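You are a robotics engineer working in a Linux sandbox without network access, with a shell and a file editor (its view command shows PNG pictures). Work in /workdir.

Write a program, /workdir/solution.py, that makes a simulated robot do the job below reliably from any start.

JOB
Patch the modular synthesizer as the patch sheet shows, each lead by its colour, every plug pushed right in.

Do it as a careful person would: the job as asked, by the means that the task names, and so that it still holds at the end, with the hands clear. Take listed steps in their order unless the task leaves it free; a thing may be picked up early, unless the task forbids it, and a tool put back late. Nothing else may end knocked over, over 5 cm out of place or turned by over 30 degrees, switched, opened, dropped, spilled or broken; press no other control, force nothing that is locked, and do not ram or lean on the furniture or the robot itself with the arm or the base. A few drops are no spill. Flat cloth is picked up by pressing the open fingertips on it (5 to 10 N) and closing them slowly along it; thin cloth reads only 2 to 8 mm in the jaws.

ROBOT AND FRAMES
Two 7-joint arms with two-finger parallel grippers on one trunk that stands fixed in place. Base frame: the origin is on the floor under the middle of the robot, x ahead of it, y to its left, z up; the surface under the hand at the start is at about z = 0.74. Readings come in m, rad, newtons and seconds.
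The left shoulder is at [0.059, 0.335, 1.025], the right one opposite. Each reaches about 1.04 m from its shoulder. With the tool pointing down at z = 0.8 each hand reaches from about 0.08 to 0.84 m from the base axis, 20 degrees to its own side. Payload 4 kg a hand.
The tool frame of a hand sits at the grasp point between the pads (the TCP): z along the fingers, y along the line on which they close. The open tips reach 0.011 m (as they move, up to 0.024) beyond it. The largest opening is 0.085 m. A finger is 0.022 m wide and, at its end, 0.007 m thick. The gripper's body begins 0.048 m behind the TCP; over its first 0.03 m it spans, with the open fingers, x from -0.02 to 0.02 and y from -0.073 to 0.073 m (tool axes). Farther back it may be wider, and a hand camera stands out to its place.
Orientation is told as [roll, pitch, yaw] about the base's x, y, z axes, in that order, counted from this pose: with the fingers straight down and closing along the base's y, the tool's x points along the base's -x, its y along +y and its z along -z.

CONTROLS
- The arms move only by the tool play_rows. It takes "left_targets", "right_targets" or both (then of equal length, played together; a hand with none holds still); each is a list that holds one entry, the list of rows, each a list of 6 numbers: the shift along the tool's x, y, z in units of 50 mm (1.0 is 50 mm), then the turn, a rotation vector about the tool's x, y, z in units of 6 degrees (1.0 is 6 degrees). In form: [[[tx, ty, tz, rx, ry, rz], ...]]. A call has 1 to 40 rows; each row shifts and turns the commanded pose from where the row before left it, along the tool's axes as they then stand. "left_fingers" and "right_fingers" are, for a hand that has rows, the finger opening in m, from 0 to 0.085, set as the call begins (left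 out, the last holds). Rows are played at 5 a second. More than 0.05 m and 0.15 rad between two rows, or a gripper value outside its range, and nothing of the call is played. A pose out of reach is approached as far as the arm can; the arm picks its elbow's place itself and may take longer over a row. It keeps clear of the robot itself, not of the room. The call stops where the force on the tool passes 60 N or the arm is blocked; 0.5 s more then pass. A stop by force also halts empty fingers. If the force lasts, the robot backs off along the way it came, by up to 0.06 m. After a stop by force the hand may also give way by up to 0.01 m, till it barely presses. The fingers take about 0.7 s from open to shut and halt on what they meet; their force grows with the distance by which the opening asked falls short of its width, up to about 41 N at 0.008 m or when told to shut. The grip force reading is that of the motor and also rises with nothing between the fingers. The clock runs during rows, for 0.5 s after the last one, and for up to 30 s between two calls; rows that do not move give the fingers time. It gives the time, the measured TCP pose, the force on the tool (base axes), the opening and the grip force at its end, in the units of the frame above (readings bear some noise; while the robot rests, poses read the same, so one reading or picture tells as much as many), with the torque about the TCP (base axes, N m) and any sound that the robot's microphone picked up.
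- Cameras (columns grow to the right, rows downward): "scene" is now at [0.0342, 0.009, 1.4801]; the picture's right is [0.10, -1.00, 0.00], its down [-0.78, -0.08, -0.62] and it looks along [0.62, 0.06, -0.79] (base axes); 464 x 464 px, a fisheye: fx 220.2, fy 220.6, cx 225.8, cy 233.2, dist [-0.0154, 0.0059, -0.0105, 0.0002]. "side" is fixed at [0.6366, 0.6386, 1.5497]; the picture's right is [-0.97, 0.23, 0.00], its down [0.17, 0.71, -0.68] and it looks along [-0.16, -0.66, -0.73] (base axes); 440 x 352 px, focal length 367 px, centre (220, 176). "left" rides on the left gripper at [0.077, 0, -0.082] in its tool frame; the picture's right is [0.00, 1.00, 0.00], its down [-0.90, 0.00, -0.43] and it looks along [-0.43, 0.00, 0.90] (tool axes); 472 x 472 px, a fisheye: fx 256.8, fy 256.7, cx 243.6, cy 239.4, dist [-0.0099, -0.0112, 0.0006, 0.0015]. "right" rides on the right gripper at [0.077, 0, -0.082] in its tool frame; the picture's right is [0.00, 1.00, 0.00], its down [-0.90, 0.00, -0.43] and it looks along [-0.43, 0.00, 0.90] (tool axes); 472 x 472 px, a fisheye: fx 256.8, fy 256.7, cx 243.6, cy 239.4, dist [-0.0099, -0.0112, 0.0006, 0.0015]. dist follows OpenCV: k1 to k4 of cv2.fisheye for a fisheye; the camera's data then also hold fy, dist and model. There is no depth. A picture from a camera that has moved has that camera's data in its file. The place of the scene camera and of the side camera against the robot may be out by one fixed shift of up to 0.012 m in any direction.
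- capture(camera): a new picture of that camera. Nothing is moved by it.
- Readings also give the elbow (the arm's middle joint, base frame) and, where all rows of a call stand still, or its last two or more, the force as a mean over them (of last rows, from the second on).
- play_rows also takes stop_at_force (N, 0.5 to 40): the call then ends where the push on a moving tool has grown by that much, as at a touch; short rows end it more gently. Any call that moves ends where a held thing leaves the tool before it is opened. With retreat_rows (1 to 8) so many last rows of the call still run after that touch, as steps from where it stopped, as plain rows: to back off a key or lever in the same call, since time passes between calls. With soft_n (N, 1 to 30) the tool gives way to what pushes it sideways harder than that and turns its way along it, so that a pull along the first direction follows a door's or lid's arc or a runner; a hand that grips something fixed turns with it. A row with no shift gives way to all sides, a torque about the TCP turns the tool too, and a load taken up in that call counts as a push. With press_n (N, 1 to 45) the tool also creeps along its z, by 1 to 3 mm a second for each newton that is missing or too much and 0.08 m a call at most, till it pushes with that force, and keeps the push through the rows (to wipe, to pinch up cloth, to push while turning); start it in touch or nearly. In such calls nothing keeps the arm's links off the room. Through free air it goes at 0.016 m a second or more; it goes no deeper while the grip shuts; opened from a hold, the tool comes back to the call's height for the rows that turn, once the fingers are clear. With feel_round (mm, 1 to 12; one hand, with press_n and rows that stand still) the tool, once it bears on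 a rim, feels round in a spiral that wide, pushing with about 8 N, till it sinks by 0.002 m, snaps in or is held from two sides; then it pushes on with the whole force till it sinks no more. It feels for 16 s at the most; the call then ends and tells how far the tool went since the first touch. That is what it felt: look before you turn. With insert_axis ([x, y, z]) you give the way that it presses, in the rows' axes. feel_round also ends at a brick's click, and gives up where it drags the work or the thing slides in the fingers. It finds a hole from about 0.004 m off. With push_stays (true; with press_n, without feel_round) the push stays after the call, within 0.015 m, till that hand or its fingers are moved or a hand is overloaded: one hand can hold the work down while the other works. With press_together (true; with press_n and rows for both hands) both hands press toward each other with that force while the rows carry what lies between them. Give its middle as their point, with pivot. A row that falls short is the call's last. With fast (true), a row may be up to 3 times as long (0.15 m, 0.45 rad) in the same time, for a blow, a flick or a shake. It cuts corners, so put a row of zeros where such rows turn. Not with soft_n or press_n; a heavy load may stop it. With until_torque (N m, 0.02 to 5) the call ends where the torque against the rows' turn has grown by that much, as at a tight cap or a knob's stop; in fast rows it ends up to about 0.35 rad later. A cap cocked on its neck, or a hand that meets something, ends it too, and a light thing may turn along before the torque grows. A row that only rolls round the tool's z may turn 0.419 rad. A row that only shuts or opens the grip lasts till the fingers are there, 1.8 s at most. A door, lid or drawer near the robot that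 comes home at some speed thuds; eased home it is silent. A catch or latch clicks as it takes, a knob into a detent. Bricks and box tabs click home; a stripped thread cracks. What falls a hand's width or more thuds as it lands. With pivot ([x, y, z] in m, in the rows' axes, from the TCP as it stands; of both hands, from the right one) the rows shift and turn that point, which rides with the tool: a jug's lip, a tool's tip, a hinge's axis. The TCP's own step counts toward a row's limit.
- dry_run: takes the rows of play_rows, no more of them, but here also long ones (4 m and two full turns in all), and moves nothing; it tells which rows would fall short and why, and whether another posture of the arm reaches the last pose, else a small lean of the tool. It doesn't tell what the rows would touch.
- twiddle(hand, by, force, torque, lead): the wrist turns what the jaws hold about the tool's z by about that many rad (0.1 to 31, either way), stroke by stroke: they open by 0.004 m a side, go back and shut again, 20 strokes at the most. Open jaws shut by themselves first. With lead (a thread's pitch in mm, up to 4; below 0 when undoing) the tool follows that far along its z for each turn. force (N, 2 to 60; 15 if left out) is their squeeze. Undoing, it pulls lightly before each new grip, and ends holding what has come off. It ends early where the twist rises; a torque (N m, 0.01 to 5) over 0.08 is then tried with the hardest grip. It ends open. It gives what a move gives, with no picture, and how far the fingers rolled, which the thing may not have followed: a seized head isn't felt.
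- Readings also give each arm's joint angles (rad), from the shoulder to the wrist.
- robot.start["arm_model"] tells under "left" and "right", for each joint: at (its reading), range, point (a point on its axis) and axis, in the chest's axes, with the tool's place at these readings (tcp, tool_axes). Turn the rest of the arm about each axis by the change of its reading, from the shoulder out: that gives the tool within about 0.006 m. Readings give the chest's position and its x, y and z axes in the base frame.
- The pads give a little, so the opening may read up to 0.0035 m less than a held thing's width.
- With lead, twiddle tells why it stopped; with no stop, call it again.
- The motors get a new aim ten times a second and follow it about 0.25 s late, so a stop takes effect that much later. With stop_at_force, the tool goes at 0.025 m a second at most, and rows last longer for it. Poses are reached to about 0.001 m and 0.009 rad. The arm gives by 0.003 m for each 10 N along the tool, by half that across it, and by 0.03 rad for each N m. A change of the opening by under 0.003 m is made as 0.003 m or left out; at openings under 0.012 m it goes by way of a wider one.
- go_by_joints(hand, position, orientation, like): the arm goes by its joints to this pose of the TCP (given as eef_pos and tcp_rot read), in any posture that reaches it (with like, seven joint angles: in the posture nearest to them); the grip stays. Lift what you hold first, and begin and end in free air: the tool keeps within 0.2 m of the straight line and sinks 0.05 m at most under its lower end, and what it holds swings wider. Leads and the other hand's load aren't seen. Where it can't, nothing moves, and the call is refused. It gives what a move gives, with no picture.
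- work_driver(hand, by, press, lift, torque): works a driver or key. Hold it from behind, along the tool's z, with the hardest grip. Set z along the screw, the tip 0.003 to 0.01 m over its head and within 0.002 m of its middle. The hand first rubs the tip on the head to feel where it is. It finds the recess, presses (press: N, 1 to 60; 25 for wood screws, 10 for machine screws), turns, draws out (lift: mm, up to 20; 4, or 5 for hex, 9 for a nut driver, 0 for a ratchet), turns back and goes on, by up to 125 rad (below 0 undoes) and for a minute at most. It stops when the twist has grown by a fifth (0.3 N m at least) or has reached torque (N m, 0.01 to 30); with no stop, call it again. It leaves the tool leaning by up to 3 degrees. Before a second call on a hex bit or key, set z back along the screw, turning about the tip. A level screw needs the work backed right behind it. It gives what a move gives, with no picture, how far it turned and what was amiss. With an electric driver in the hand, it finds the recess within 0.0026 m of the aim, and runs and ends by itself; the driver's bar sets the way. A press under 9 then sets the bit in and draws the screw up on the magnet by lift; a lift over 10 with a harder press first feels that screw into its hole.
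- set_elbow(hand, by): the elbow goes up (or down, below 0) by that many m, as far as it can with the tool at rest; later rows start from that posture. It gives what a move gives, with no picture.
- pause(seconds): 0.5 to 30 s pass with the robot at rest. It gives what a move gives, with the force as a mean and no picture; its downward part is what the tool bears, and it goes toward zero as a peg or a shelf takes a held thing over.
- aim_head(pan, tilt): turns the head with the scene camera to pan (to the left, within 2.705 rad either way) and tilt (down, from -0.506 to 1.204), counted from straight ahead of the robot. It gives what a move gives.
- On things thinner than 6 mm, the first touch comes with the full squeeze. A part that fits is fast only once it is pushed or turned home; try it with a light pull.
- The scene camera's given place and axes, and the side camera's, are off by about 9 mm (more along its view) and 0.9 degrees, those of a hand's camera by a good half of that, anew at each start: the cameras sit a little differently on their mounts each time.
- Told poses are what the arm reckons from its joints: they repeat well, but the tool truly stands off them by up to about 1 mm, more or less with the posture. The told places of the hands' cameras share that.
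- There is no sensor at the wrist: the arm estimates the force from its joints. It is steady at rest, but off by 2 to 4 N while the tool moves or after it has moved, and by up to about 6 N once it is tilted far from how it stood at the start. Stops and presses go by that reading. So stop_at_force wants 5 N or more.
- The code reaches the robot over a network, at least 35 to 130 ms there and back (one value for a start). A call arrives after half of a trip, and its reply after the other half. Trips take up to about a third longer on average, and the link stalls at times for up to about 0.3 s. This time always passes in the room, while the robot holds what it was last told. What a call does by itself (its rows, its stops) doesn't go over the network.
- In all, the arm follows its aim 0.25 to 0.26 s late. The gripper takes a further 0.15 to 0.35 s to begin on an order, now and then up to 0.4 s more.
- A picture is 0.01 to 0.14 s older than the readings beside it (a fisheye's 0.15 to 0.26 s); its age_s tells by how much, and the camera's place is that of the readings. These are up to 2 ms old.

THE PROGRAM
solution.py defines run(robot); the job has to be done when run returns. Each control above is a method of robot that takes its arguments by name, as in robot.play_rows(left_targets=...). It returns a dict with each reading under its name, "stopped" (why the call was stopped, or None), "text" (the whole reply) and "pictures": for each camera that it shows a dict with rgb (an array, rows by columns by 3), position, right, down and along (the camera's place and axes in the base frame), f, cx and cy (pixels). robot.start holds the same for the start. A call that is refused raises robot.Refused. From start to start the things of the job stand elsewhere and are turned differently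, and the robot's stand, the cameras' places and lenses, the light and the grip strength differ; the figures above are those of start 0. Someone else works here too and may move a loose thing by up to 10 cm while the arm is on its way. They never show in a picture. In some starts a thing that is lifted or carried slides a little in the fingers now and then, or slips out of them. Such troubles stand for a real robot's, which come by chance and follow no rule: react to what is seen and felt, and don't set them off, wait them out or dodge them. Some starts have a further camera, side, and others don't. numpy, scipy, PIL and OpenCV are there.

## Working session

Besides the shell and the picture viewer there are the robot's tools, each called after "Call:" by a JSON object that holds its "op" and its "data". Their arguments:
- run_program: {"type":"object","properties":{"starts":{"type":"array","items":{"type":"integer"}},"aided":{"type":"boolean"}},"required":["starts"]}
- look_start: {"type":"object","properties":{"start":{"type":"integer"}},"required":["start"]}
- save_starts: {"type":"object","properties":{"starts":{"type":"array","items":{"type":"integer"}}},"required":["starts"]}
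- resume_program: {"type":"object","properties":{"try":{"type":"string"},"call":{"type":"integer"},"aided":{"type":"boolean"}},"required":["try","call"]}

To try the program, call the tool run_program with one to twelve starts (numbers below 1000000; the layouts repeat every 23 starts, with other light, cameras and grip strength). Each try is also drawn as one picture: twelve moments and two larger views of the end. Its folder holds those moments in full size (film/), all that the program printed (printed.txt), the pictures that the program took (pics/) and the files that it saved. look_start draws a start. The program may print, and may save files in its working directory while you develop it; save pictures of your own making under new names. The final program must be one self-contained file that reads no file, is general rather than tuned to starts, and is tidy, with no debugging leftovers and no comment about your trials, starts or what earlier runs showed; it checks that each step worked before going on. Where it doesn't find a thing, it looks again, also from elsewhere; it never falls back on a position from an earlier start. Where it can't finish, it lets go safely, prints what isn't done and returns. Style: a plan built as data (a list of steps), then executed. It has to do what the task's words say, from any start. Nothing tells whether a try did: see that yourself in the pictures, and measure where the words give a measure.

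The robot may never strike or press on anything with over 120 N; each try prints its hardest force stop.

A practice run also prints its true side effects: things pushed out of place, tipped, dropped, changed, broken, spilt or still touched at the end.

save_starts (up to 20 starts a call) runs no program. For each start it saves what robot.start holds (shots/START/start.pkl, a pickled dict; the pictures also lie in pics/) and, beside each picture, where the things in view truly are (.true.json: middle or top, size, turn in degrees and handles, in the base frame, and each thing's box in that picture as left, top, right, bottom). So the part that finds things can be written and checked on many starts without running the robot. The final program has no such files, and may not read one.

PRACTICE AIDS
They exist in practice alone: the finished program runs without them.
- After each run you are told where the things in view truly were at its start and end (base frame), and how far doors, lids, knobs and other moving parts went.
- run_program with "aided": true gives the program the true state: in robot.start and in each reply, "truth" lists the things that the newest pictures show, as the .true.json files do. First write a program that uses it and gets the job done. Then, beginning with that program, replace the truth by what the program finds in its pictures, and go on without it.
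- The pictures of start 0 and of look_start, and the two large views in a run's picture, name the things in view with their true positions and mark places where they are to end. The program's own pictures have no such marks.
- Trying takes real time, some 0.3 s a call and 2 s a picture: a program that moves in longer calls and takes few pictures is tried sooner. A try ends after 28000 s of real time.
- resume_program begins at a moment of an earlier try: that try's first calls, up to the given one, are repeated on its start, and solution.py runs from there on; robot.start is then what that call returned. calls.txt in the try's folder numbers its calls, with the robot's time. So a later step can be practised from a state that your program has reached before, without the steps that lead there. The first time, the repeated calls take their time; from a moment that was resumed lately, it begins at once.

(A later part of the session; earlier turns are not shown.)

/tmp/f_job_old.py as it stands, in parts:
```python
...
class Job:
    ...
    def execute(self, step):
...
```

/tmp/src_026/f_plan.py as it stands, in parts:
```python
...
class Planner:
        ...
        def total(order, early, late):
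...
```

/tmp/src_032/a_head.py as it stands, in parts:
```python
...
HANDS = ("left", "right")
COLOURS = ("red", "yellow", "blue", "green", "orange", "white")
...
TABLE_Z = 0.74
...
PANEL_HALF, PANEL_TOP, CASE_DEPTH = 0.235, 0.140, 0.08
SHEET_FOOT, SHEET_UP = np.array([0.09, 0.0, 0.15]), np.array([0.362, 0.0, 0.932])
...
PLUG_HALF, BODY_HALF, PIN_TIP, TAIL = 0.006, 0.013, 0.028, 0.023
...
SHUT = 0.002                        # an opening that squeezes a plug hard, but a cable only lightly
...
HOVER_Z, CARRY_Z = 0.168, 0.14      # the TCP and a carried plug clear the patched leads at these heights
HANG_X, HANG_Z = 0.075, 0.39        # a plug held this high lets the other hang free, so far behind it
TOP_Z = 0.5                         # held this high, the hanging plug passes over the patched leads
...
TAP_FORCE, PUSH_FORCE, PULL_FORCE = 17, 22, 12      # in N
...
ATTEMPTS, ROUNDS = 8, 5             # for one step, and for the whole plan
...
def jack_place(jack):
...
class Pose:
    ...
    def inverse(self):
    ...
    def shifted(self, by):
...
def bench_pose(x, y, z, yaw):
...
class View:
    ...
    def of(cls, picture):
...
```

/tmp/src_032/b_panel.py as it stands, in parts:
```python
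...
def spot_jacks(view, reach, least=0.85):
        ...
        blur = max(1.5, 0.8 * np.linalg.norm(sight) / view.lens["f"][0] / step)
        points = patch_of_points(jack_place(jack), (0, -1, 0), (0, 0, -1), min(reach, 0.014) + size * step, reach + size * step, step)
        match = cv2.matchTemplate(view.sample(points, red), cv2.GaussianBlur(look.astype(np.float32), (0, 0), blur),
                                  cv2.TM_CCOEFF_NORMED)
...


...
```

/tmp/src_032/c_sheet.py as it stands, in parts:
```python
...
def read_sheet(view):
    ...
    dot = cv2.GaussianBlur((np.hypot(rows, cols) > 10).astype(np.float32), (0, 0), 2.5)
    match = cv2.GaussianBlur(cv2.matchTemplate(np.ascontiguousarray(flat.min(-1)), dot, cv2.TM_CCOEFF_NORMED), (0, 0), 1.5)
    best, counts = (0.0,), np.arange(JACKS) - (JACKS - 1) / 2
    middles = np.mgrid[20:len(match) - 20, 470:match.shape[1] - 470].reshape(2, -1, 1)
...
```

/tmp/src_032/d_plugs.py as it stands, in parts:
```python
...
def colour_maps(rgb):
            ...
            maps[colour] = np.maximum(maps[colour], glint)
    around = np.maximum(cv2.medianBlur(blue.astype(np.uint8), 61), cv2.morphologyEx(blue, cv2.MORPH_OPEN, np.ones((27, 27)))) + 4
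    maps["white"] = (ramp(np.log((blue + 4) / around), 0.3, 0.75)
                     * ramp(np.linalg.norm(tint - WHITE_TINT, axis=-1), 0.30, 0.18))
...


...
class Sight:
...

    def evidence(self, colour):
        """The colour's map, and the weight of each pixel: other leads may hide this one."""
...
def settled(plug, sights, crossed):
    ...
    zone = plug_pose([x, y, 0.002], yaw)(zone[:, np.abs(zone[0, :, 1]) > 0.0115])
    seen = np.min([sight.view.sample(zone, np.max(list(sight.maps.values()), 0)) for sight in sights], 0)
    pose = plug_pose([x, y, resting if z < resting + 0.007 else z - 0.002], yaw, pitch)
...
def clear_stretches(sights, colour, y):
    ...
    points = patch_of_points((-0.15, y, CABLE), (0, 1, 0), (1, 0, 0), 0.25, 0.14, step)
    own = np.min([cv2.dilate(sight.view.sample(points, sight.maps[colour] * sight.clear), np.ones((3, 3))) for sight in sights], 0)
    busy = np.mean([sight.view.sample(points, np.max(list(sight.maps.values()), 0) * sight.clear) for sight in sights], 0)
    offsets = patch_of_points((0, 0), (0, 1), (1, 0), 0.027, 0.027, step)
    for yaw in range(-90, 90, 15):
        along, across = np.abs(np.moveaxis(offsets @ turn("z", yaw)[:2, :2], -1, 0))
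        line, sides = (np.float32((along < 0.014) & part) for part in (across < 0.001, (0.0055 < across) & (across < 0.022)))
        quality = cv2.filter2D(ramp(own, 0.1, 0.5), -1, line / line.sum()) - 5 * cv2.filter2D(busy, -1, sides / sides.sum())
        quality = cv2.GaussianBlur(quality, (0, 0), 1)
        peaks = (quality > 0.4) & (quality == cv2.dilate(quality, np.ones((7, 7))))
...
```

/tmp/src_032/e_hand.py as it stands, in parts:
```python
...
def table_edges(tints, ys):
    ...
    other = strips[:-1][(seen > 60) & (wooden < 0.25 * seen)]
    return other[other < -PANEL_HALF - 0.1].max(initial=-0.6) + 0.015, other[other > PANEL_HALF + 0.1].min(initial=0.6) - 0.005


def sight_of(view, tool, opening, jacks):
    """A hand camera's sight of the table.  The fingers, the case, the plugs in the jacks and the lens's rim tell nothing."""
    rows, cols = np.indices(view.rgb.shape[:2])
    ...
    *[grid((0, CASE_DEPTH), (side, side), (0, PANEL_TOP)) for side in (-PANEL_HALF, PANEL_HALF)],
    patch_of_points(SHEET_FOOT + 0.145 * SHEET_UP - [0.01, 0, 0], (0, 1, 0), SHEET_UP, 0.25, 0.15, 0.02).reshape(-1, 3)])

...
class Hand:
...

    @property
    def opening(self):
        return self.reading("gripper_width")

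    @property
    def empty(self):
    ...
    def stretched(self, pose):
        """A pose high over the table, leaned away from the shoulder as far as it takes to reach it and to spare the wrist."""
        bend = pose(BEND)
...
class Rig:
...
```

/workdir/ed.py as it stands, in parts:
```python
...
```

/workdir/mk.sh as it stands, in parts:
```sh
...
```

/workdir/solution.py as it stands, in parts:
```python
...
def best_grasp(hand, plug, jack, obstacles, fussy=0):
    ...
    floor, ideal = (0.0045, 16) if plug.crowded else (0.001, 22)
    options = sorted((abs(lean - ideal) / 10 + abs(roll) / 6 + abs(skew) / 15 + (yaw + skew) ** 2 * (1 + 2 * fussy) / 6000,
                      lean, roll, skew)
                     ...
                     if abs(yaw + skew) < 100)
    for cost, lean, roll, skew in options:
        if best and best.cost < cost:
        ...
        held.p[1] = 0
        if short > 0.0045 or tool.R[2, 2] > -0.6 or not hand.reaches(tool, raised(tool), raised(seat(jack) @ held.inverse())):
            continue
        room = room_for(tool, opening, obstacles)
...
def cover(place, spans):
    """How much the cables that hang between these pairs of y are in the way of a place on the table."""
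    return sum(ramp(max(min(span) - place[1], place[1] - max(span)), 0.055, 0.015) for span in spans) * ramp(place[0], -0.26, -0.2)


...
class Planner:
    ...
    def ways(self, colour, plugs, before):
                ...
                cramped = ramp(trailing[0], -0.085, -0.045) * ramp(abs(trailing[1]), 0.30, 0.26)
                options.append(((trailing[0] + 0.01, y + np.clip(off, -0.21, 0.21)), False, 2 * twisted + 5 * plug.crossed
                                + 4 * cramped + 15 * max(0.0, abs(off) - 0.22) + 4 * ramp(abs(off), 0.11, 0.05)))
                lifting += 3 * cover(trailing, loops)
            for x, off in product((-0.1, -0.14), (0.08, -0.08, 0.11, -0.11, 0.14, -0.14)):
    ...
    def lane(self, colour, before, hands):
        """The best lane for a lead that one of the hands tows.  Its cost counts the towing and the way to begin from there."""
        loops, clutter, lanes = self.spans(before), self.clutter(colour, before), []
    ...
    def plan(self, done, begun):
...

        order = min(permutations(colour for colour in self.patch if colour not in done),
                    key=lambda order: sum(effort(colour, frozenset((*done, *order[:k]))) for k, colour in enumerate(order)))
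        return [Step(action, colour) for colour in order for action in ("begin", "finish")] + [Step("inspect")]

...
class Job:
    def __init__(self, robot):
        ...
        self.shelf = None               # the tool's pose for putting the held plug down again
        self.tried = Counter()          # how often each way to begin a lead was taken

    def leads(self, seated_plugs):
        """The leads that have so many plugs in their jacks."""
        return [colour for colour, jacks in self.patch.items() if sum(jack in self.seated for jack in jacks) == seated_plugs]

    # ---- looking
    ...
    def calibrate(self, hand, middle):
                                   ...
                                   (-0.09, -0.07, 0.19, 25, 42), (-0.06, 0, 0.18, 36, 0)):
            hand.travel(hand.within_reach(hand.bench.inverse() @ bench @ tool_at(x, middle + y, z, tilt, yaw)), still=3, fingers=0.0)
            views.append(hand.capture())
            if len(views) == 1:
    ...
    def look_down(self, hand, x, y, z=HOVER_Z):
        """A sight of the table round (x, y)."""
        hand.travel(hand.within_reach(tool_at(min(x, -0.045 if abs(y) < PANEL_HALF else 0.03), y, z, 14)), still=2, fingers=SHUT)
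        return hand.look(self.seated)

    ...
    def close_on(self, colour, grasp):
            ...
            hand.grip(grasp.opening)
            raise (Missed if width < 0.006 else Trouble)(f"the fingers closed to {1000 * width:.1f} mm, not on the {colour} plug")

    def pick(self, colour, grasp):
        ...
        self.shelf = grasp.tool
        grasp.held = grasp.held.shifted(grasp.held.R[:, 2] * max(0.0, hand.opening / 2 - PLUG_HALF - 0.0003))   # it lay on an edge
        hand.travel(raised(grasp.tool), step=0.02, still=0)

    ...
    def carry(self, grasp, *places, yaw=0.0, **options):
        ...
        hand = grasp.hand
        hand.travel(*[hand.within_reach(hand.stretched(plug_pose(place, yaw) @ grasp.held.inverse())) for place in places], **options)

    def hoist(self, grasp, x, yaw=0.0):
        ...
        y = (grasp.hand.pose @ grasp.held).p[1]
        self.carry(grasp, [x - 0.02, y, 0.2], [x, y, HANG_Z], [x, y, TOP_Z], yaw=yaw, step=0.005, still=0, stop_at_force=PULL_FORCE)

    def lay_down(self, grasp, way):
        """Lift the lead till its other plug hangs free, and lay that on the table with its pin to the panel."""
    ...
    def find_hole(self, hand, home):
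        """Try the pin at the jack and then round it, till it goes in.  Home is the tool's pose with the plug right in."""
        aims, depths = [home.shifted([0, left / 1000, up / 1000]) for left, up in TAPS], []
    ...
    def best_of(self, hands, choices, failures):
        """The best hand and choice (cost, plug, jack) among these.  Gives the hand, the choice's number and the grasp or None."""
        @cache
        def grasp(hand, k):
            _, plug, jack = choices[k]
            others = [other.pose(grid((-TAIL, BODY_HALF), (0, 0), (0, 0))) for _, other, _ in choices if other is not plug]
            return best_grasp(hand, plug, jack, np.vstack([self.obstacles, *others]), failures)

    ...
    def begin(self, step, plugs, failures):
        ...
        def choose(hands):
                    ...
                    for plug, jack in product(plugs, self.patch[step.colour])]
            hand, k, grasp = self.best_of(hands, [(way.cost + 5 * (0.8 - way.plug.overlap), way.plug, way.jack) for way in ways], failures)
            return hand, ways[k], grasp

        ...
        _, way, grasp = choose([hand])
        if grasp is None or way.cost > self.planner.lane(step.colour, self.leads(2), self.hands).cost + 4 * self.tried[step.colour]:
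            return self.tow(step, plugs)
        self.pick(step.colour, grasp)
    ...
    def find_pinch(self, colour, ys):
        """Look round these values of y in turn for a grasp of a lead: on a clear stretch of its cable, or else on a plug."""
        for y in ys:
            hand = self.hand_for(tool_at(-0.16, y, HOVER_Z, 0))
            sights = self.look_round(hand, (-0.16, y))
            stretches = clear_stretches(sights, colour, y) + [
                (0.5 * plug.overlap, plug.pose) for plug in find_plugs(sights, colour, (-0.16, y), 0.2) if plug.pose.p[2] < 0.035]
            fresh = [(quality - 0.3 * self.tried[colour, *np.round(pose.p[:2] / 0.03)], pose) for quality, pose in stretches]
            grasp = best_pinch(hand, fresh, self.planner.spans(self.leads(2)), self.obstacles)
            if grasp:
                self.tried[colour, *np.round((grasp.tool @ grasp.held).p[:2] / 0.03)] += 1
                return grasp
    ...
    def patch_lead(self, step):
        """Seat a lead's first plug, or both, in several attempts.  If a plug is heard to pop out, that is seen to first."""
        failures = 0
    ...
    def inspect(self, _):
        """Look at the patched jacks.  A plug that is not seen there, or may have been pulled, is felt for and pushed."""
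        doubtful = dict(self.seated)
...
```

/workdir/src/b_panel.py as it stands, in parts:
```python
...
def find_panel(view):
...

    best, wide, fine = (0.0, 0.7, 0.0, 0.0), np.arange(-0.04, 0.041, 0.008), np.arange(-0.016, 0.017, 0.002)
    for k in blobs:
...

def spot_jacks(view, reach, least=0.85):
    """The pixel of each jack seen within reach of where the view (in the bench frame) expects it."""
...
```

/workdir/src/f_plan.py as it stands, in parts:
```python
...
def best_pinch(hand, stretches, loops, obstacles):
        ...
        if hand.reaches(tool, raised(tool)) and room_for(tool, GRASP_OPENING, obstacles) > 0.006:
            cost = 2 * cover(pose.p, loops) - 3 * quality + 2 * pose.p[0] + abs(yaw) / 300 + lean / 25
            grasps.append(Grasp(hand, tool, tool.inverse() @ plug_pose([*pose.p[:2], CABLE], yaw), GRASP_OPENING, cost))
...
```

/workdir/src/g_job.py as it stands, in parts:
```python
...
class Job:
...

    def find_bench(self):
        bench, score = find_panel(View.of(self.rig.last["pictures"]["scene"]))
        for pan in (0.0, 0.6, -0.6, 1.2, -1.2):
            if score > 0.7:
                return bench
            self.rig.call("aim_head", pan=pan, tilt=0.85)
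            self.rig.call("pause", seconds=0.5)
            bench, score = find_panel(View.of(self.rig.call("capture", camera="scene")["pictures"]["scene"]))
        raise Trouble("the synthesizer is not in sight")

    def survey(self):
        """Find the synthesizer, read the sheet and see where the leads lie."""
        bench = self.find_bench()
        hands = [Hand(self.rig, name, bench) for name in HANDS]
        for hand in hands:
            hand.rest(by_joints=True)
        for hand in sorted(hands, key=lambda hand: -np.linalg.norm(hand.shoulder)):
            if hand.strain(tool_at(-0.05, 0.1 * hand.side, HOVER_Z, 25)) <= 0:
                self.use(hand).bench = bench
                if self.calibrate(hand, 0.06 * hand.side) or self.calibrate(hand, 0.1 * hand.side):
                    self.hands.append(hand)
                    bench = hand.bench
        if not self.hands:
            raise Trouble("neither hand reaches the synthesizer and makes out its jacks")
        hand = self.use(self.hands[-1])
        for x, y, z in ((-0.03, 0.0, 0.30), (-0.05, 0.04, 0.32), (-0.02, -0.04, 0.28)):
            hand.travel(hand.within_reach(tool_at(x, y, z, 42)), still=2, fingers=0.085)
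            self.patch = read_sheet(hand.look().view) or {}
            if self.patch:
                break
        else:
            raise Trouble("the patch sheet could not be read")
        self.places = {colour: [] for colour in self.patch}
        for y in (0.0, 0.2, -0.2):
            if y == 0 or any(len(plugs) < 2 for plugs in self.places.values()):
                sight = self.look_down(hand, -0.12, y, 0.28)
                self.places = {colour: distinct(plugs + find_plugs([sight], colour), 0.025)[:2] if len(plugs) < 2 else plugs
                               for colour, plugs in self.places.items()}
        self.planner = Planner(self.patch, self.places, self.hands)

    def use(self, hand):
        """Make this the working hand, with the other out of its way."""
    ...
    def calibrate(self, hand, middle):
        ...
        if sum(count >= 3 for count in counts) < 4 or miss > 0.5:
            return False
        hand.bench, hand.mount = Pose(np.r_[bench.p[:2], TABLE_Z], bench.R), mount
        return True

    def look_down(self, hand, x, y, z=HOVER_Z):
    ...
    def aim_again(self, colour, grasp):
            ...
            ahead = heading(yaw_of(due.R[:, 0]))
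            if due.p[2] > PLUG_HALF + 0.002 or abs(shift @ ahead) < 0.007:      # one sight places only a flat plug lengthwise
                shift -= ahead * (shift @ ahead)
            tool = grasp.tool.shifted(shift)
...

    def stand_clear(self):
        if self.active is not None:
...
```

View /workdir/v/s.png

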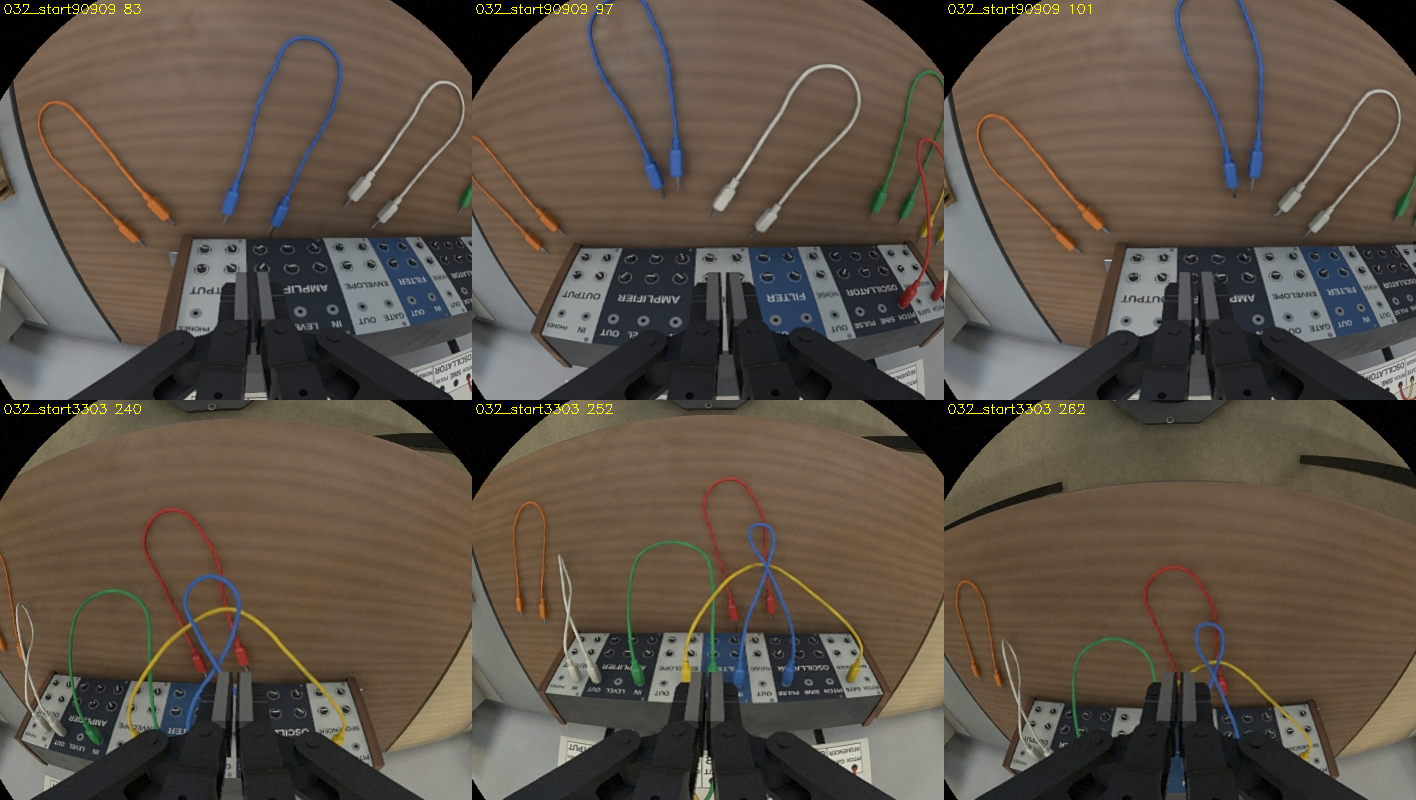

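```bash
cd /workdir; cat > t26.py <<'E'
import re,glob,pickle,numpy as np
for d in sorted(glob.glob('runs/029_*')+glob.glob('runs/03*')):
    L=open(d+'/log.txt').read().splitlines(); held=[]
    for i,l in enumerate(L):
        if ' pinch ' in l:
            nx=L[i+1:i+4]; m=[x for x in nx if ' lane ' in x or 'missed' in x]
            held.append('MISS' if m and 'missed' in m[0] else m and round(1000*float(m[0].split()[-1]),1))
    E=pickle.load(open(d+'/log.pkl','rb')); o={h:[1000*e['opening'] for e in E if e['kind']=='sight' and e['opening']<0.004 and e['hand']==h] for h in ('left','right')}
    print(d[5:],' '.join(f"{h[0]} {min(v):.1f}/{np.median(v):.1f}/{max(v):.1f}" for h,v in o.items() if v),held)
E
python t26.py
```

```text
029_start0 l 1.1/2.0/2.4 r 1.5/1.5/2.4 [3.3, 'MISS', 'MISS', 'MISS', 12.1, 12.1, 3.3]
029_start12 l 1.2/1.6/2.4 [3.2, 3.2]
029_start13 r 1.3/1.9/2.6 ['MISS', 3.2, 3.2, 3.2]
029_start15 l 1.2/2.0/2.4 r 2.0/2.0/2.0 [3.6, 3.2]
029_start16 r 1.6/1.6/2.8 [3.2, 3.2]
029_start20 l 1.2/2.0/2.9 r 1.2/2.0/2.3 [3.2, 3.2]
029_start21 l 1.3/2.5/2.7 [3.2, 3.2]
029_start4 r 1.3/2.0/2.3 [3.6, 3.2]
030_start24 l 1.6/1.9/2.9 r 1.2/1.9/1.9 [3.2]
030_start25 l 1.6/2.1/2.3 [3.1, 3.1]
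030_start26 l 1.3/2.0/2.5 r 1.3/2.0/2.0 [3.2, 3.2]
030_start28 l 1.1/1.5/2.9 [3.3]
030_start29 l 2.0/2.0/2.6 [3.6, 3.3]
030_start30 l 1.2/2.3/2.9 r 2.0/2.1/2.3 [3.2]
030_start31 l 1.1/2.5/2.9 [3.2]
030_start32 l 1.5/2.0/2.5 r 1.5/2.0/2.5 [3.2, 3.2]
031_start33 l 1.4/2.0/2.4 r 2.0/2.4/2.4 ['MISS', 3.1, 3.1]
031_start34 l 1.2/1.9/2.5 [3.1, 3.1]
031_start36 l 1.1/2.1/2.5 r 1.5/2.1/2.1 [3.2, 3.6]
031_start37 l 1.7/2.3/2.7 r 0.8/2.1/2.1 [3.2]
031_start40 l 1.8/1.8/2.8 r 1.8/1.8/2.1 [3.2]
031_start41 l 1.2/2.0/2.4 r 1.2/2.0/2.0 [3.2, 3.2]
031_start42 l 1.3/2.0/2.5 [3.2, 3.2]
031_start45 l 1.2/2.0/2.3 r 1.7/2.0/2.3 ['MISS', 3.2]
032_start1001 l 1.6/1.6/2.4 r 2.0/2.4/2.4 [3.2, 3.2]
032_start123456 l 1.6/1.6/2.4 r 1.6/2.0/2.0 [3.2, 3.2]
032_start20502 l 1.7/2.0/2.6 r 2.0/2.0/2.3 [3.3, 3.3]
032_start31415 l 1.2/2.0/2.8 r 1.2/1.6/2.0 [3.6, 3.6]
032_start3303 l 1.6/2.0/2.3 r 1.6/2.0/2.0 ['MISS', 3.2]
032_start47104 l 1.2/2.5/2.5 r 1.5/2.5/2.5 [3.1, 3.1]
032_start555 l 1.7/2.0/2.5 r 1.7/2.0/2.5 [3.1, 3.1]
032_start60606 l 1.2/2.0/2.0 r 2.0/2.0/2.0 [3.2]
032_start707707 l 1.5/1.5/2.4 r 1.5/2.0/2.4 [3.3, 3.3]
032_start7777 l 1.2/2.0/2.7 r 2.0/2.0/2.4 [3.2, 3.2]
032_start8118 l 1.1/1.9/2.4 r 1.6/1.9/1.9 [3.2]
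032_start90909 l 1.8/2.1/2.8 r 1.0/2.1/2.4 [3.2, 3.5]
```

```bash
cd /workdir; python - <<'E'
exec(open('ed.py').read())
sub(G,'''            if due.p[2] > PLUG_HALF + 0.002 or abs(shift @ ahead) < 0.007:      # one sight places only a flat plug lengthwise
''','''            if due.p[2] > PLUG_HALF + 0.002 or -0.007 < shift @ ahead < 0.014:      # in one sight, a raised plug seems farther off
''')
sub(F,'- 3 * quality + 2 * pose.p[0] +','- 3 * quality + 6 * pose.p[0] +')
between(B,'    best, wide, fine = ','def spot_jacks','''    wide, fine = np.arange(-0.04, 0.041, 0.008), np.arange(-0.016, 0.017, 0.002)
    guesses = [best_of(x + wide, y + wide, np.arange(-75, 76, 3.0), blue_middle * [1, 1, 0])
               for x, y, _ in view.at_height(middles[blobs], TABLE_Z + blue_middle[2]) if 0.35 < np.hypot(x, y) < 1.2]
    if not guesses:
        return None, 0.0
    _, x, y, yaw = max(guesses)
    score, x, y, yaw = best_of(x + fine, y + fine, yaw + np.arange(-4, 4.1, 0.5), np.zeros(3))
    return bench_pose(x, y, TABLE_Z, yaw), score


''')
between(G,'    def find_bench(self):','    def use(self, hand):','''    def find_bench(self):
        """The synthesizer's rough pose.  The head turns from side to side till it is in sight."""
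        bench, score = find_panel(View.of(self.rig.last["pictures"]["scene"]))
        for pan in (0.0, 0.6, -0.6, 1.2, -1.2):
            if score < 0.7:
                self.rig.call("aim_head", pan=pan, tilt=0.85)
                self.rig.call("pause", seconds=0.5)
                bench, score = find_panel(View.of(self.rig.call("capture", camera="scene")["pictures"]["scene"]))
        if score < 0.7:
            raise Trouble("the synthesizer is not in sight")
        return bench

    def enlist(self, hand):
        """Take a hand on for the job, if it reaches the panel and its camera makes out the jacks."""
        for middle in (0.06, 0.1, 0.02):
            try:
                self.calibrate(self.use(hand), middle * hand.side)
                return self.hands.append(hand)
            except Trouble as trouble:
                print(trouble)

    def read_patch(self):
        for hand, (x, y, z) in product(self.hands[::-1], ((-0.03, 0.0, 0.30), (-0.05, 0.04, 0.32), (-0.02, -0.04, 0.28))):
            self.use(hand).travel(hand.within_reach(tool_at(x, y, z, 42)), still=2, fingers=0.085)
            patch = read_sheet(hand.look().view)
            if patch:
                return patch
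        raise Trouble("the patch sheet could not be read")

    def survey(self):
        """Find the synthesizer, read the sheet and see where the leads lie."""
        bench = self.find_bench()
        hands = [Hand(self.rig, name, bench) for name in HANDS]
        for hand in hands:
            hand.rest(by_joints=True)
        for hand in sorted(hands, key=lambda hand: -np.linalg.norm(hand.shoulder)):
            if hand.reaches_out_to(tool_at(-0.05, 0.1 * hand.side, HOVER_Z, 25)):
                self.enlist(hand)
        if not self.hands:
            raise Trouble("neither hand reaches the synthesizer and makes out its jacks")
        self.patch = self.read_patch()
        self.places = {colour: [] for colour in self.patch}
        for y in (0.0, 0.2, -0.2):
            if any(len(plugs) < 2 for plugs in self.places.values()):
                sight = self.look_down(self.active, -0.12, y, 0.28)
                self.places = {colour: distinct(plugs + find_plugs([sight], colour), 0.025)[:2] if len(plugs) < 2 else plugs
                               for colour, plugs in self.places.items()}
        self.planner = Planner(self.patch, self.places, self.hands)

''')
sub(G,'if hand.reaches_out_to(tool_at(-0.05, 0.1 * hand.side, HOVER_Z, 25)):','if hand.strain(tool_at(-0.05, 0.1 * hand.side, HOVER_Z, 25)) <= 0:')
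sub(G,'"""Take a hand on for the job, if it reaches the panel and its camera makes out the jacks."""','"""Take a hand on for the job, if its camera makes out the jacks."""')
sub(G,'''                return self.hands.append(hand)
''','''                self.hands.append(hand)
                return
''')
sub(G,'''            return False
        hand.bench, hand.mount = Pose(np.r_[bench.p[:2], TABLE_Z], bench.R), mount
        return True
''','''            raise Trouble(f"the {hand.name} camera does not make out the jacks")
        hand.bench, hand.mount = Pose(np.r_[bench.p[:2], TABLE_Z], bench.R), mount
''')
s=open(G).read(); i=s.index('    def stand_clear(self):')
open(G,'w').write(s[:i]+'''    def execute(self, plan):
        actions = {"begin": self.patch_lead, "finish": self.patch_lead, "inspect": self.inspect}
        for step in plan:
            try:
                actions[step.action](step)
            except Trouble as trouble:
                print(trouble)

    def stand_clear(self):
        if self.active is not None:
            self.let_go()
            self.active.rest()


def run(robot):
    job = Job(robot)
    try:
        job.survey()
        for _ in range(ROUNDS):
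            job.execute(job.planner.plan(job.leads(2), job.leads(1)))
            if len(job.leads(2)) == len(job.patch):
                break
    except Trouble as trouble:
        print(f"giving up: {trouble}")
    try:
        job.stand_clear()
    except Trouble as trouble:
        print(trouble)
    left = [colour for colour in COLOURS if colour not in job.leads(2)]
    print(f"not patched: {', '.join(left)}" if left else "all leads are patched")
''')
E
./mk.sh; python - <<'E'
exec(open('dev.py').read())
n=0; worst=1
for f in sorted(glob.glob('runs/03[0-2]_*/pics/000_scene.png'))+sorted(glob.glob('shots/*/pics/000_scene.png')):
    b,s=find_panel(loadv(f)); n+=1; worst=min(worst,s)
print(n,worst)
v=loadv('start0/pics/000_scene.png'); v.rgb[:]=100; print(find_panel(v))
E
python - <<'E'
import re,glob,numpy as np
P=r'\(([-\d.]+),([-\d.]+),([-\d.]+)\) yaw'
for d in sorted(glob.glob('/workdir/runs/029_*')+glob.glob('/workdir/runs/03*')):
    first={}; done=set()
    for l in open(d+'/log.txt'):
        w=l.split()
        if ' find ' in l and 'TRUE' in l and w[3] not in done:
            T=np.array([list(map(float,m)) for m in re.findall(P,l.split('TRUE')[1])])
            if len(T)==2:
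                m=T.mean(0)
                if w[3] in first and np.linalg.norm(m-first[w[3]])>25: print(d[14:],w[1],w[3],(m-first[w[3]]).round(),end='; ')
                first[w[3]]=m
        if ' pick ' in l: done.add(w[4])
        if '>> tow' in l: done.add(w[-1])
E
```

```text
1576 solution.py
51 0.7814317573002
(None, 0.0)
029_start0 c370] yellow [  -9. -468.    1.]; 029_start0 c483] white [-46. -18.   0.]; 029_start4 c295] white [-162.   85.    0.]; 031_start34 c310] white [-75.  22.   1.]; 031_start40 c81] white [ 19. -23.   0.]; 
```

```bash
cd /workdir; ./mk.sh final; python - <<'E'
import ast,re
s=open('solution.py').read(); t=ast.parse(s)
names=[]
for n in ast.walk(t):
    if isinstance(n,(ast.FunctionDef,ast.ClassDef)): names.append(n.name)
    if isinstance(n,(ast.Import,ast.ImportFrom)): names+= [a.asname or a.name for a in n.names]
for n in t.body:
    if isinstance(n,ast.Assign): names+=[x.id for tg in n.targets for x in ast.walk(tg) if isinstance(x,ast.Name)]
print('unused:',[n for n in set(names) if len(re.findall(r'\b'+n+r'\b',s))<2])
print('longest',sorted(map(len,s.splitlines()))[-12:], sum(len(l)>120 for l in s.splitlines()))
print(re.findall(r'(?i)\b(?:truth|debug|trial|pickle|open\(|start \d+)\b',s))
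E
grep -n 'print(' solution.py; awk 'length>120{print FILENAME": "FNR": "length}' src/[a-y]*.py | tr '\n' ' '
```

```text
1492 solution.py
unused: ['run', '__call__', '__matmul__']
longest [130, 130, 131, 131, 131, 131, 132, 132, 133, 134, 134, 139] 38
[]
770:                print(trouble)
1031:                print(trouble)
1434:                print(trouble)
1458:                print(trouble)
1469:                print(trouble)
1486:        print(f"giving up: {trouble}")
1490:        print(trouble)
1492:    print(f"not patched: {', '.join(left)}" if left else "all leads are patched")
src/b_panel.py: 47: 134 src/c_sheet.py: 11: 123 src/d_plugs.py: 32: 129 src/d_plugs.py: 230: 131 src/d_plugs.py: 231: 122 src/d_plugs.py: 235: 125 src/d_plugs.py: 236: 124 src/e_hand.py: 30: 127 src/e_hand.py: 34: 125 src/e_hand.py: 60: 121 src/e_hand.py: 141: 126 src/f_plan.py: 49: 123 src/f_plan.py: 51: 128 src/f_plan.py: 62: 126 src/f_plan.py: 116: 131 src/f_plan.py: 153: 122 src/f_plan.py: 169: 127 src/f_plan.py: 195: 124 src/g_job.py: 17: 125 src/g_job.py: 44: 122 src/g_job.py: 67: 124 src/g_job.py: 87: 133 src/g_job.py: 100: 129 src/g_job.py: 156: 131 src/g_job.py: 172: 130 src/g_job.py: 181: 131 src/g_job.py: 194: 134 src/g_job.py: 199: 132 src/g_job.py: 226: 122 src/g_job.py: 317: 130 src/g_job.py: 321: 123 src/g_job.py: 348: 139 src/g_job.py: 355: 132 src/g_job.py: 378: 125 src/g_job.py: 383: 130 src/g_job.py: 384: 125 src/g_job.py: 425: 124 src/g_job.py: 449: 121 
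```

```bash
cd /workdir; cat > /tmp/wrap.py <<'E'
exec(open('ed.py').read())
sub(B,'''        points = patch_of_points(jack_place(jack), (0, -1, 0), (0, 0, -1), min(reach, 0.014) + size * step, reach + size * step, step)
''','''        half_width, half_height = min(reach, 0.014) + size * step, reach + size * step
        points = patch_of_points(jack_place(jack), (0, -1, 0), (0, 0, -1), half_width, half_height, step)
''')
sub(C,'''    match = cv2.GaussianBlur(cv2.matchTemplate(np.ascontiguousarray(flat.min(-1)), dot, cv2.TM_CCOEFF_NORMED), (0, 0), 1.5)
''','''    match = cv2.matchTemplate(np.ascontiguousarray(flat.min(-1)), dot, cv2.TM_CCOEFF_NORMED)
    match = cv2.GaussianBlur(match, (0, 0), 1.5)
''')
sub(D,'''    around = np.maximum(cv2.medianBlur(blue.astype(np.uint8), 61), cv2.morphologyEx(blue, cv2.MORPH_OPEN, np.ones((27, 27)))) + 4
''','''    around = 4 + np.maximum(cv2.medianBlur(blue.astype(np.uint8), 61),
                            cv2.morphologyEx(blue, cv2.MORPH_OPEN, np.ones((27, 27))))
''')
sub(D,'''    own = np.min([cv2.dilate(sight.view.sample(points, sight.maps[colour] * sight.clear), np.ones((3, 3))) for sight in sights], 0)
    busy = np.mean([sight.view.sample(points, np.max(list(sight.maps.values()), 0) * sight.clear) for sight in sights], 0)
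''','''    own = np.min([cv2.dilate(sight.view.sample(points, sight.maps[colour] * sight.clear), np.ones((3, 3)))
                  for sight in sights], 0)
    busy = np.mean([sight.view.sample(points, sight.any_lead * sight.clear) for sight in sights], 0)
''')
sub(D,'sight.view.sample(zone, np.max(list(sight.maps.values()), 0))','sight.view.sample(zone, sight.any_lead)')
sub(D,'''    def evidence(self, colour):''','''    @property
    def any_lead(self):
        return np.max(list(self.maps.values()), 0)

    def evidence(self, colour):''')
sub(D,'''        line, sides = (np.float32((along < 0.014) & part) for part in (across < 0.001, (0.0055 < across) & (across < 0.022)))
        quality = cv2.filter2D(ramp(own, 0.1, 0.5), -1, line / line.sum()) - 5 * cv2.filter2D(busy, -1, sides / sides.sum())
''','''        line = np.float32((along < 0.014) & (across < 0.001))
        sides = np.float32((along < 0.014) & (0.0055 < across) & (across < 0.022))
        quality = (cv2.filter2D(ramp(own, 0.1, 0.5), -1, line / line.sum())
                   - 5 * cv2.filter2D(busy, -1, sides / sides.sum()))
''')
sub(E_,'''    return other[other < -PANEL_HALF - 0.1].max(initial=-0.6) + 0.015, other[other > PANEL_HALF + 0.1].min(initial=0.6) - 0.005
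''','''    return (other[other < -PANEL_HALF - 0.1].max(initial=-0.6) + 0.015,
            other[other > PANEL_HALF + 0.1].min(initial=0.6) - 0.005)
''')
sub(E_,'''"""A hand camera's sight of the table.  The fingers, the case, the plugs in the jacks and the lens's rim tell nothing."""''',
 '''"""A hand camera's sight of the table, leaving out the fingers, the case, seated plugs and the lens's rim."""''')
sub(E_,'''    patch_of_points(SHEET_FOOT + 0.145 * SHEET_UP - [0.01, 0, 0], (0, 1, 0), SHEET_UP, 0.25, 0.15, 0.02).reshape(-1, 3)])''',
 '''    *patch_of_points(SHEET_FOOT + 0.145 * SHEET_UP - [0.01, 0, 0], (0, 1, 0), SHEET_UP, 0.25, 0.15, 0.02)])''')
sub(E_,'''"""A pose high over the table, leaned away from the shoulder as far as it takes to reach it and to spare the wrist."""''',
 '''"""A pose high over the table, leaned away from the shoulder so as to reach it and to spare the wrist."""''')
between(F,'    options = sorted((abs(lean','    for cost, lean, roll, skew in options','''    angles = product((10, 16, 22, 28, 34, 42, 50), (0, 12, -12, 24, -24), (0, 20, -20, 40, -40))
    options = sorted((abs(lean - ideal) / 10 + abs(roll) / 6 + abs(skew) / 15
                      + (yaw + skew) ** 2 * (1 + 2 * fussy) / 6000, lean, roll, skew)
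                     for lean, roll, skew in angles if abs(yaw + skew) < 100)
''')
sub(F,'''        if short > 0.0045 or tool.R[2, 2] > -0.6 or not hand.reaches(tool, raised(tool), raised(seat(jack) @ held.inverse())):
''','''        at_jack = raised(seat(jack) @ held.inverse())
        if short > 0.0045 or tool.R[2, 2] > -0.6 or not hand.reaches(tool, raised(tool), at_jack):
''')
sub(F,'''    return sum(ramp(max(min(span) - place[1], place[1] - max(span)), 0.055, 0.015) for span in spans) * ramp(place[0], -0.26, -0.2)
''','''    gaps = (max(min(span) - place[1], place[1] - max(span)) for span in spans)
    return sum(ramp(gap, 0.055, 0.015) for gap in gaps) * ramp(place[0], -0.26, -0.2)
''')
sub(F,'''                options.append(((trailing[0] + 0.01, y + np.clip(off, -0.21, 0.21)), False, 2 * twisted + 5 * plug.crossed
                                + 4 * cramped + 15 * max(0.0, abs(off) - 0.22) + 4 * ramp(abs(off), 0.11, 0.05)))
''','''                cost = (2 * twisted + 5 * plug.crossed + 4 * cramped
                        + 15 * max(0.0, abs(off) - 0.22) + 4 * ramp(abs(off), 0.11, 0.05))
                options.append(((trailing[0] + 0.01, y + np.clip(off, -0.21, 0.21)), False, cost))
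''')
sub(F,'''"""The best lane for a lead that one of the hands tows.  Its cost counts the towing and the way to begin from there."""''',
 '''"""The best lane for a lead that one of the hands tows.  Its cost includes the way to begin from there."""''')
sub(F,'''        order = min(permutations(colour for colour in self.patch if colour not in done),
                    key=lambda order: sum(effort(colour, frozenset((*done, *order[:k]))) for k, colour in enumerate(order)))
''','''        def total(order):
            return sum(effort(colour, frozenset((*done, *order[:k]))) for k, colour in enumerate(order))

        order = min(permutations(colour for colour in self.patch if colour not in done), key=total)
''')
sub(G,'''        return [colour for colour, jacks in self.patch.items() if sum(jack in self.seated for jack in jacks) == seated_plugs]
''','''        return [colour for colour in self.patch if Counter(self.seated.values())[colour] == seated_plugs]
''')
sub(G,'''        for hand, (x, y, z) in product(self.hands[::-1], ((-0.03, 0.0, 0.30), (-0.05, 0.04, 0.32), (-0.02, -0.04, 0.28))):
            self.use(hand).travel(hand.within_reach(tool_at(x, y, z, 42)), still=2, fingers=0.085)
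''','''        for hand, place in product(self.hands[::-1], ((-0.03, 0.0, 0.30), (-0.05, 0.04, 0.32), (-0.02, -0.04, 0.28))):
            self.use(hand).travel(hand.within_reach(tool_at(*place, 42)), still=2, fingers=0.085)
''')
sub(G,'''            if any(len(plugs) < 2 for plugs in self.places.values()):
                sight = self.look_down(self.active, -0.12, y, 0.28)
                self.places = {colour: distinct(plugs + find_plugs([sight], colour), 0.025)[:2] if len(plugs) < 2 else plugs
                               for colour, plugs in self.places.items()}
''','''            missing = [colour for colour, plugs in self.places.items() if len(plugs) < 2]
            if missing:
                sight = self.look_down(self.active, -0.12, y, 0.28)
                for colour in missing:
                    self.places[colour] = distinct(self.places[colour] + find_plugs([sight], colour), 0.025)[:2]
''')
sub(G,'''            hand.travel(hand.within_reach(hand.bench.inverse() @ bench @ tool_at(x, middle + y, z, tilt, yaw)), still=3, fingers=0.0)
''','''            pose = hand.bench.inverse() @ bench @ tool_at(x, middle + y, z, tilt, yaw)
            hand.travel(hand.within_reach(pose), still=3, fingers=0.0)
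''')
sub(G,'''        hand.travel(hand.within_reach(tool_at(min(x, -0.045 if abs(y) < PANEL_HALF else 0.03), y, z, 14)), still=2, fingers=SHUT)
''','''        x = min(x, -0.045 if abs(y) < PANEL_HALF else 0.03)
        hand.travel(hand.within_reach(tool_at(x, y, z, 14)), still=2, fingers=SHUT)
''')
sub(G,'''            if due.p[2] > PLUG_HALF + 0.002 or -0.007 < shift @ ahead < 0.014:      # in one sight, a raised plug seems farther off
''','''            # In a single sight, a plug that does not lie flat seems to be farther off.
            if due.p[2] > PLUG_HALF + 0.002 or -0.007 < shift @ ahead < 0.014:
''')
sub(G,'''            raise (Missed if width < 0.006 else Trouble)(f"the fingers closed to {1000 * width:.1f} mm, not on the {colour} plug")
''','''            if width < 0.006:
                raise Missed(f"the fingers missed the {colour} plug")
            raise Trouble(f"the fingers closed to {1000 * width:.1f} mm, which is not the {colour} plug's width")
''')
sub(G,'''        grasp.held = grasp.held.shifted(grasp.held.R[:, 2] * max(0.0, hand.opening / 2 - PLUG_HALF - 0.0003))   # it lay on an edge
''','''        rise = max(0.0, hand.opening / 2 - PLUG_HALF - 0.0003)      # a plug that lies on an edge is wider and higher
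        grasp.held = grasp.held.shifted(rise * grasp.held.R[:, 2])
''')
sub(G,'''        hand.travel(*[hand.within_reach(hand.stretched(plug_pose(place, yaw) @ grasp.held.inverse())) for place in places], **options)
''','''        path = [hand.within_reach(hand.stretched(plug_pose(place, yaw) @ grasp.held.inverse())) for place in places]
        hand.travel(*path, **options)
''')
sub(G,'''        self.carry(grasp, [x - 0.02, y, 0.2], [x, y, HANG_Z], [x, y, TOP_Z], yaw=yaw, step=0.005, still=0, stop_at_force=PULL_FORCE)
''','''        self.carry(grasp, [x - 0.02, y, 0.2], [x, y, HANG_Z], [x, y, TOP_Z],
                   yaw=yaw, step=0.005, still=0, stop_at_force=PULL_FORCE)
''')
sub(G,'''"""Try the pin at the jack and then round it, till it goes in.  Home is the tool's pose with the plug right in."""''',
 '''"""Try the pin at the jack and round it, till it goes in.  Home is the tool's pose with the plug right in."""''')
sub(G,'''"""The best hand and choice (cost, plug, jack) among these.  Gives the hand, the choice's number and the grasp or None."""''',
 '''"""The best of these hands and choices (cost, plug, jack): the hand, the choice's number and a grasp or None."""''')
sub(G,'''            others = [other.pose(grid((-TAIL, BODY_HALF), (0, 0), (0, 0))) for _, other, _ in choices if other is not plug]
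''','''            spine = grid((-TAIL, BODY_HALF), (0, 0), (0, 0))
            others = [other.pose(spine) for _, other, _ in choices if other is not plug]
''')
sub(G,'''            hand, k, grasp = self.best_of(hands, [(way.cost + 5 * (0.8 - way.plug.overlap), way.plug, way.jack) for way in ways], failures)
''','''            choices = [(way.cost + 5 * (0.8 - way.plug.overlap), way.plug, way.jack) for way in ways]
            hand, k, grasp = self.best_of(hands, choices, failures)
''')
sub(G,'''        if grasp is None or way.cost > self.planner.lane(step.colour, self.leads(2), self.hands).cost + 4 * self.tried[step.colour]:
''','''        lane = self.planner.lane(step.colour, self.leads(2), self.hands)
        if grasp is None or way.cost > lane.cost + 4 * self.tried[step.colour]:
''')
sub(G,'''"""Look round these values of y in turn for a grasp of a lead: on a clear stretch of its cable, or else on a plug."""''',
 '''"""Look round these values of y for a grasp of a lead: on a clear stretch of its cable, or else on a plug."""''')
sub(G,'''            stretches = clear_stretches(sights, colour, y) + [
                (0.5 * plug.overlap, plug.pose) for plug in find_plugs(sights, colour, (-0.16, y), 0.2) if plug.pose.p[2] < 0.035]
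            fresh = [(quality - 0.3 * self.tried[colour, *np.round(pose.p[:2] / 0.03)], pose) for quality, pose in stretches]
''','''            plugs = [plug for plug in find_plugs(sights, colour, (-0.16, y), 0.2) if plug.pose.p[2] < 0.035]
            stretches = clear_stretches(sights, colour, y) + [(0.5 * plug.overlap, plug.pose) for plug in plugs]
            fresh = [(quality - 0.3 * self.tried[colour, cell(pose)], pose) for quality, pose in stretches]
''')
sub(G,'self.tried[colour, *np.round((grasp.tool @ grasp.held).p[:2] / 0.03)] += 1','self.tried[colour, cell(grasp.tool @ grasp.held)] += 1')
sub(G,'''        for y in ys:
            hand = self.hand_for(tool_at(-0.16, y, HOVER_Z, 0))''','''        def cell(pose):
            return tuple(np.round(pose.p[:2] / 0.03))

        for y in ys:
            hand = self.hand_for(tool_at(-0.16, y, HOVER_Z, 0))''')
sub(G,'''"""Seat a lead's first plug, or both, in several attempts.  If a plug is heard to pop out, that is seen to first."""''',
 '''"""Seat a lead's first plug, or both, in several attempts.  A plug heard to pop out is seen to first."""''')
sub(G,'''"""Look at the patched jacks.  A plug that is not seen there, or may have been pulled, is felt for and pushed."""''',
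 '''"""Look at the patched jacks.  A plug that is not seen, or may have been pulled, is felt for and pushed."""''')
sub(G,"self.tried = Counter()          # how often each way to begin a lead was taken","self.tried = Counter()          # how often a lead was moved, begun in a certain way or pinched at a spot")
E
python /tmp/wrap.py && ./mk.sh final; awk 'length>120{print FILENAME": "FNR": "length}' src/[a-y]*.py; python - <<'E'
import solution as s, importlib.util, numpy as np
old={}; exec(''.join(open(f'/tmp/src_032/{n}').read() for n in ('a_head.py','b_panel.py','c_sheet.py','d_plugs.py','e_hand.py')),old)
print(np.allclose(old['CASE_POINTS'],s.CASE_POINTS))
E
cp -r src /tmp/src_033; md5sum solution.py
```

```text
1523 solution.py
True
7a13f1222eda5e4008eb1592503d90ca  solution.py
```

```bash
cd /workdir && md5sum solution.py && wc -l solution.py && python3 -c "import ast;ast.parse(open('solution.py').read());print('ok')" && ls runs | tail -5
```

```text
7a13f1222eda5e4008eb1592503d90ca  solution.py
1523 solution.py
ok
032_start60606
032_start707707
032_start7777
032_start8118
032_start90909
```

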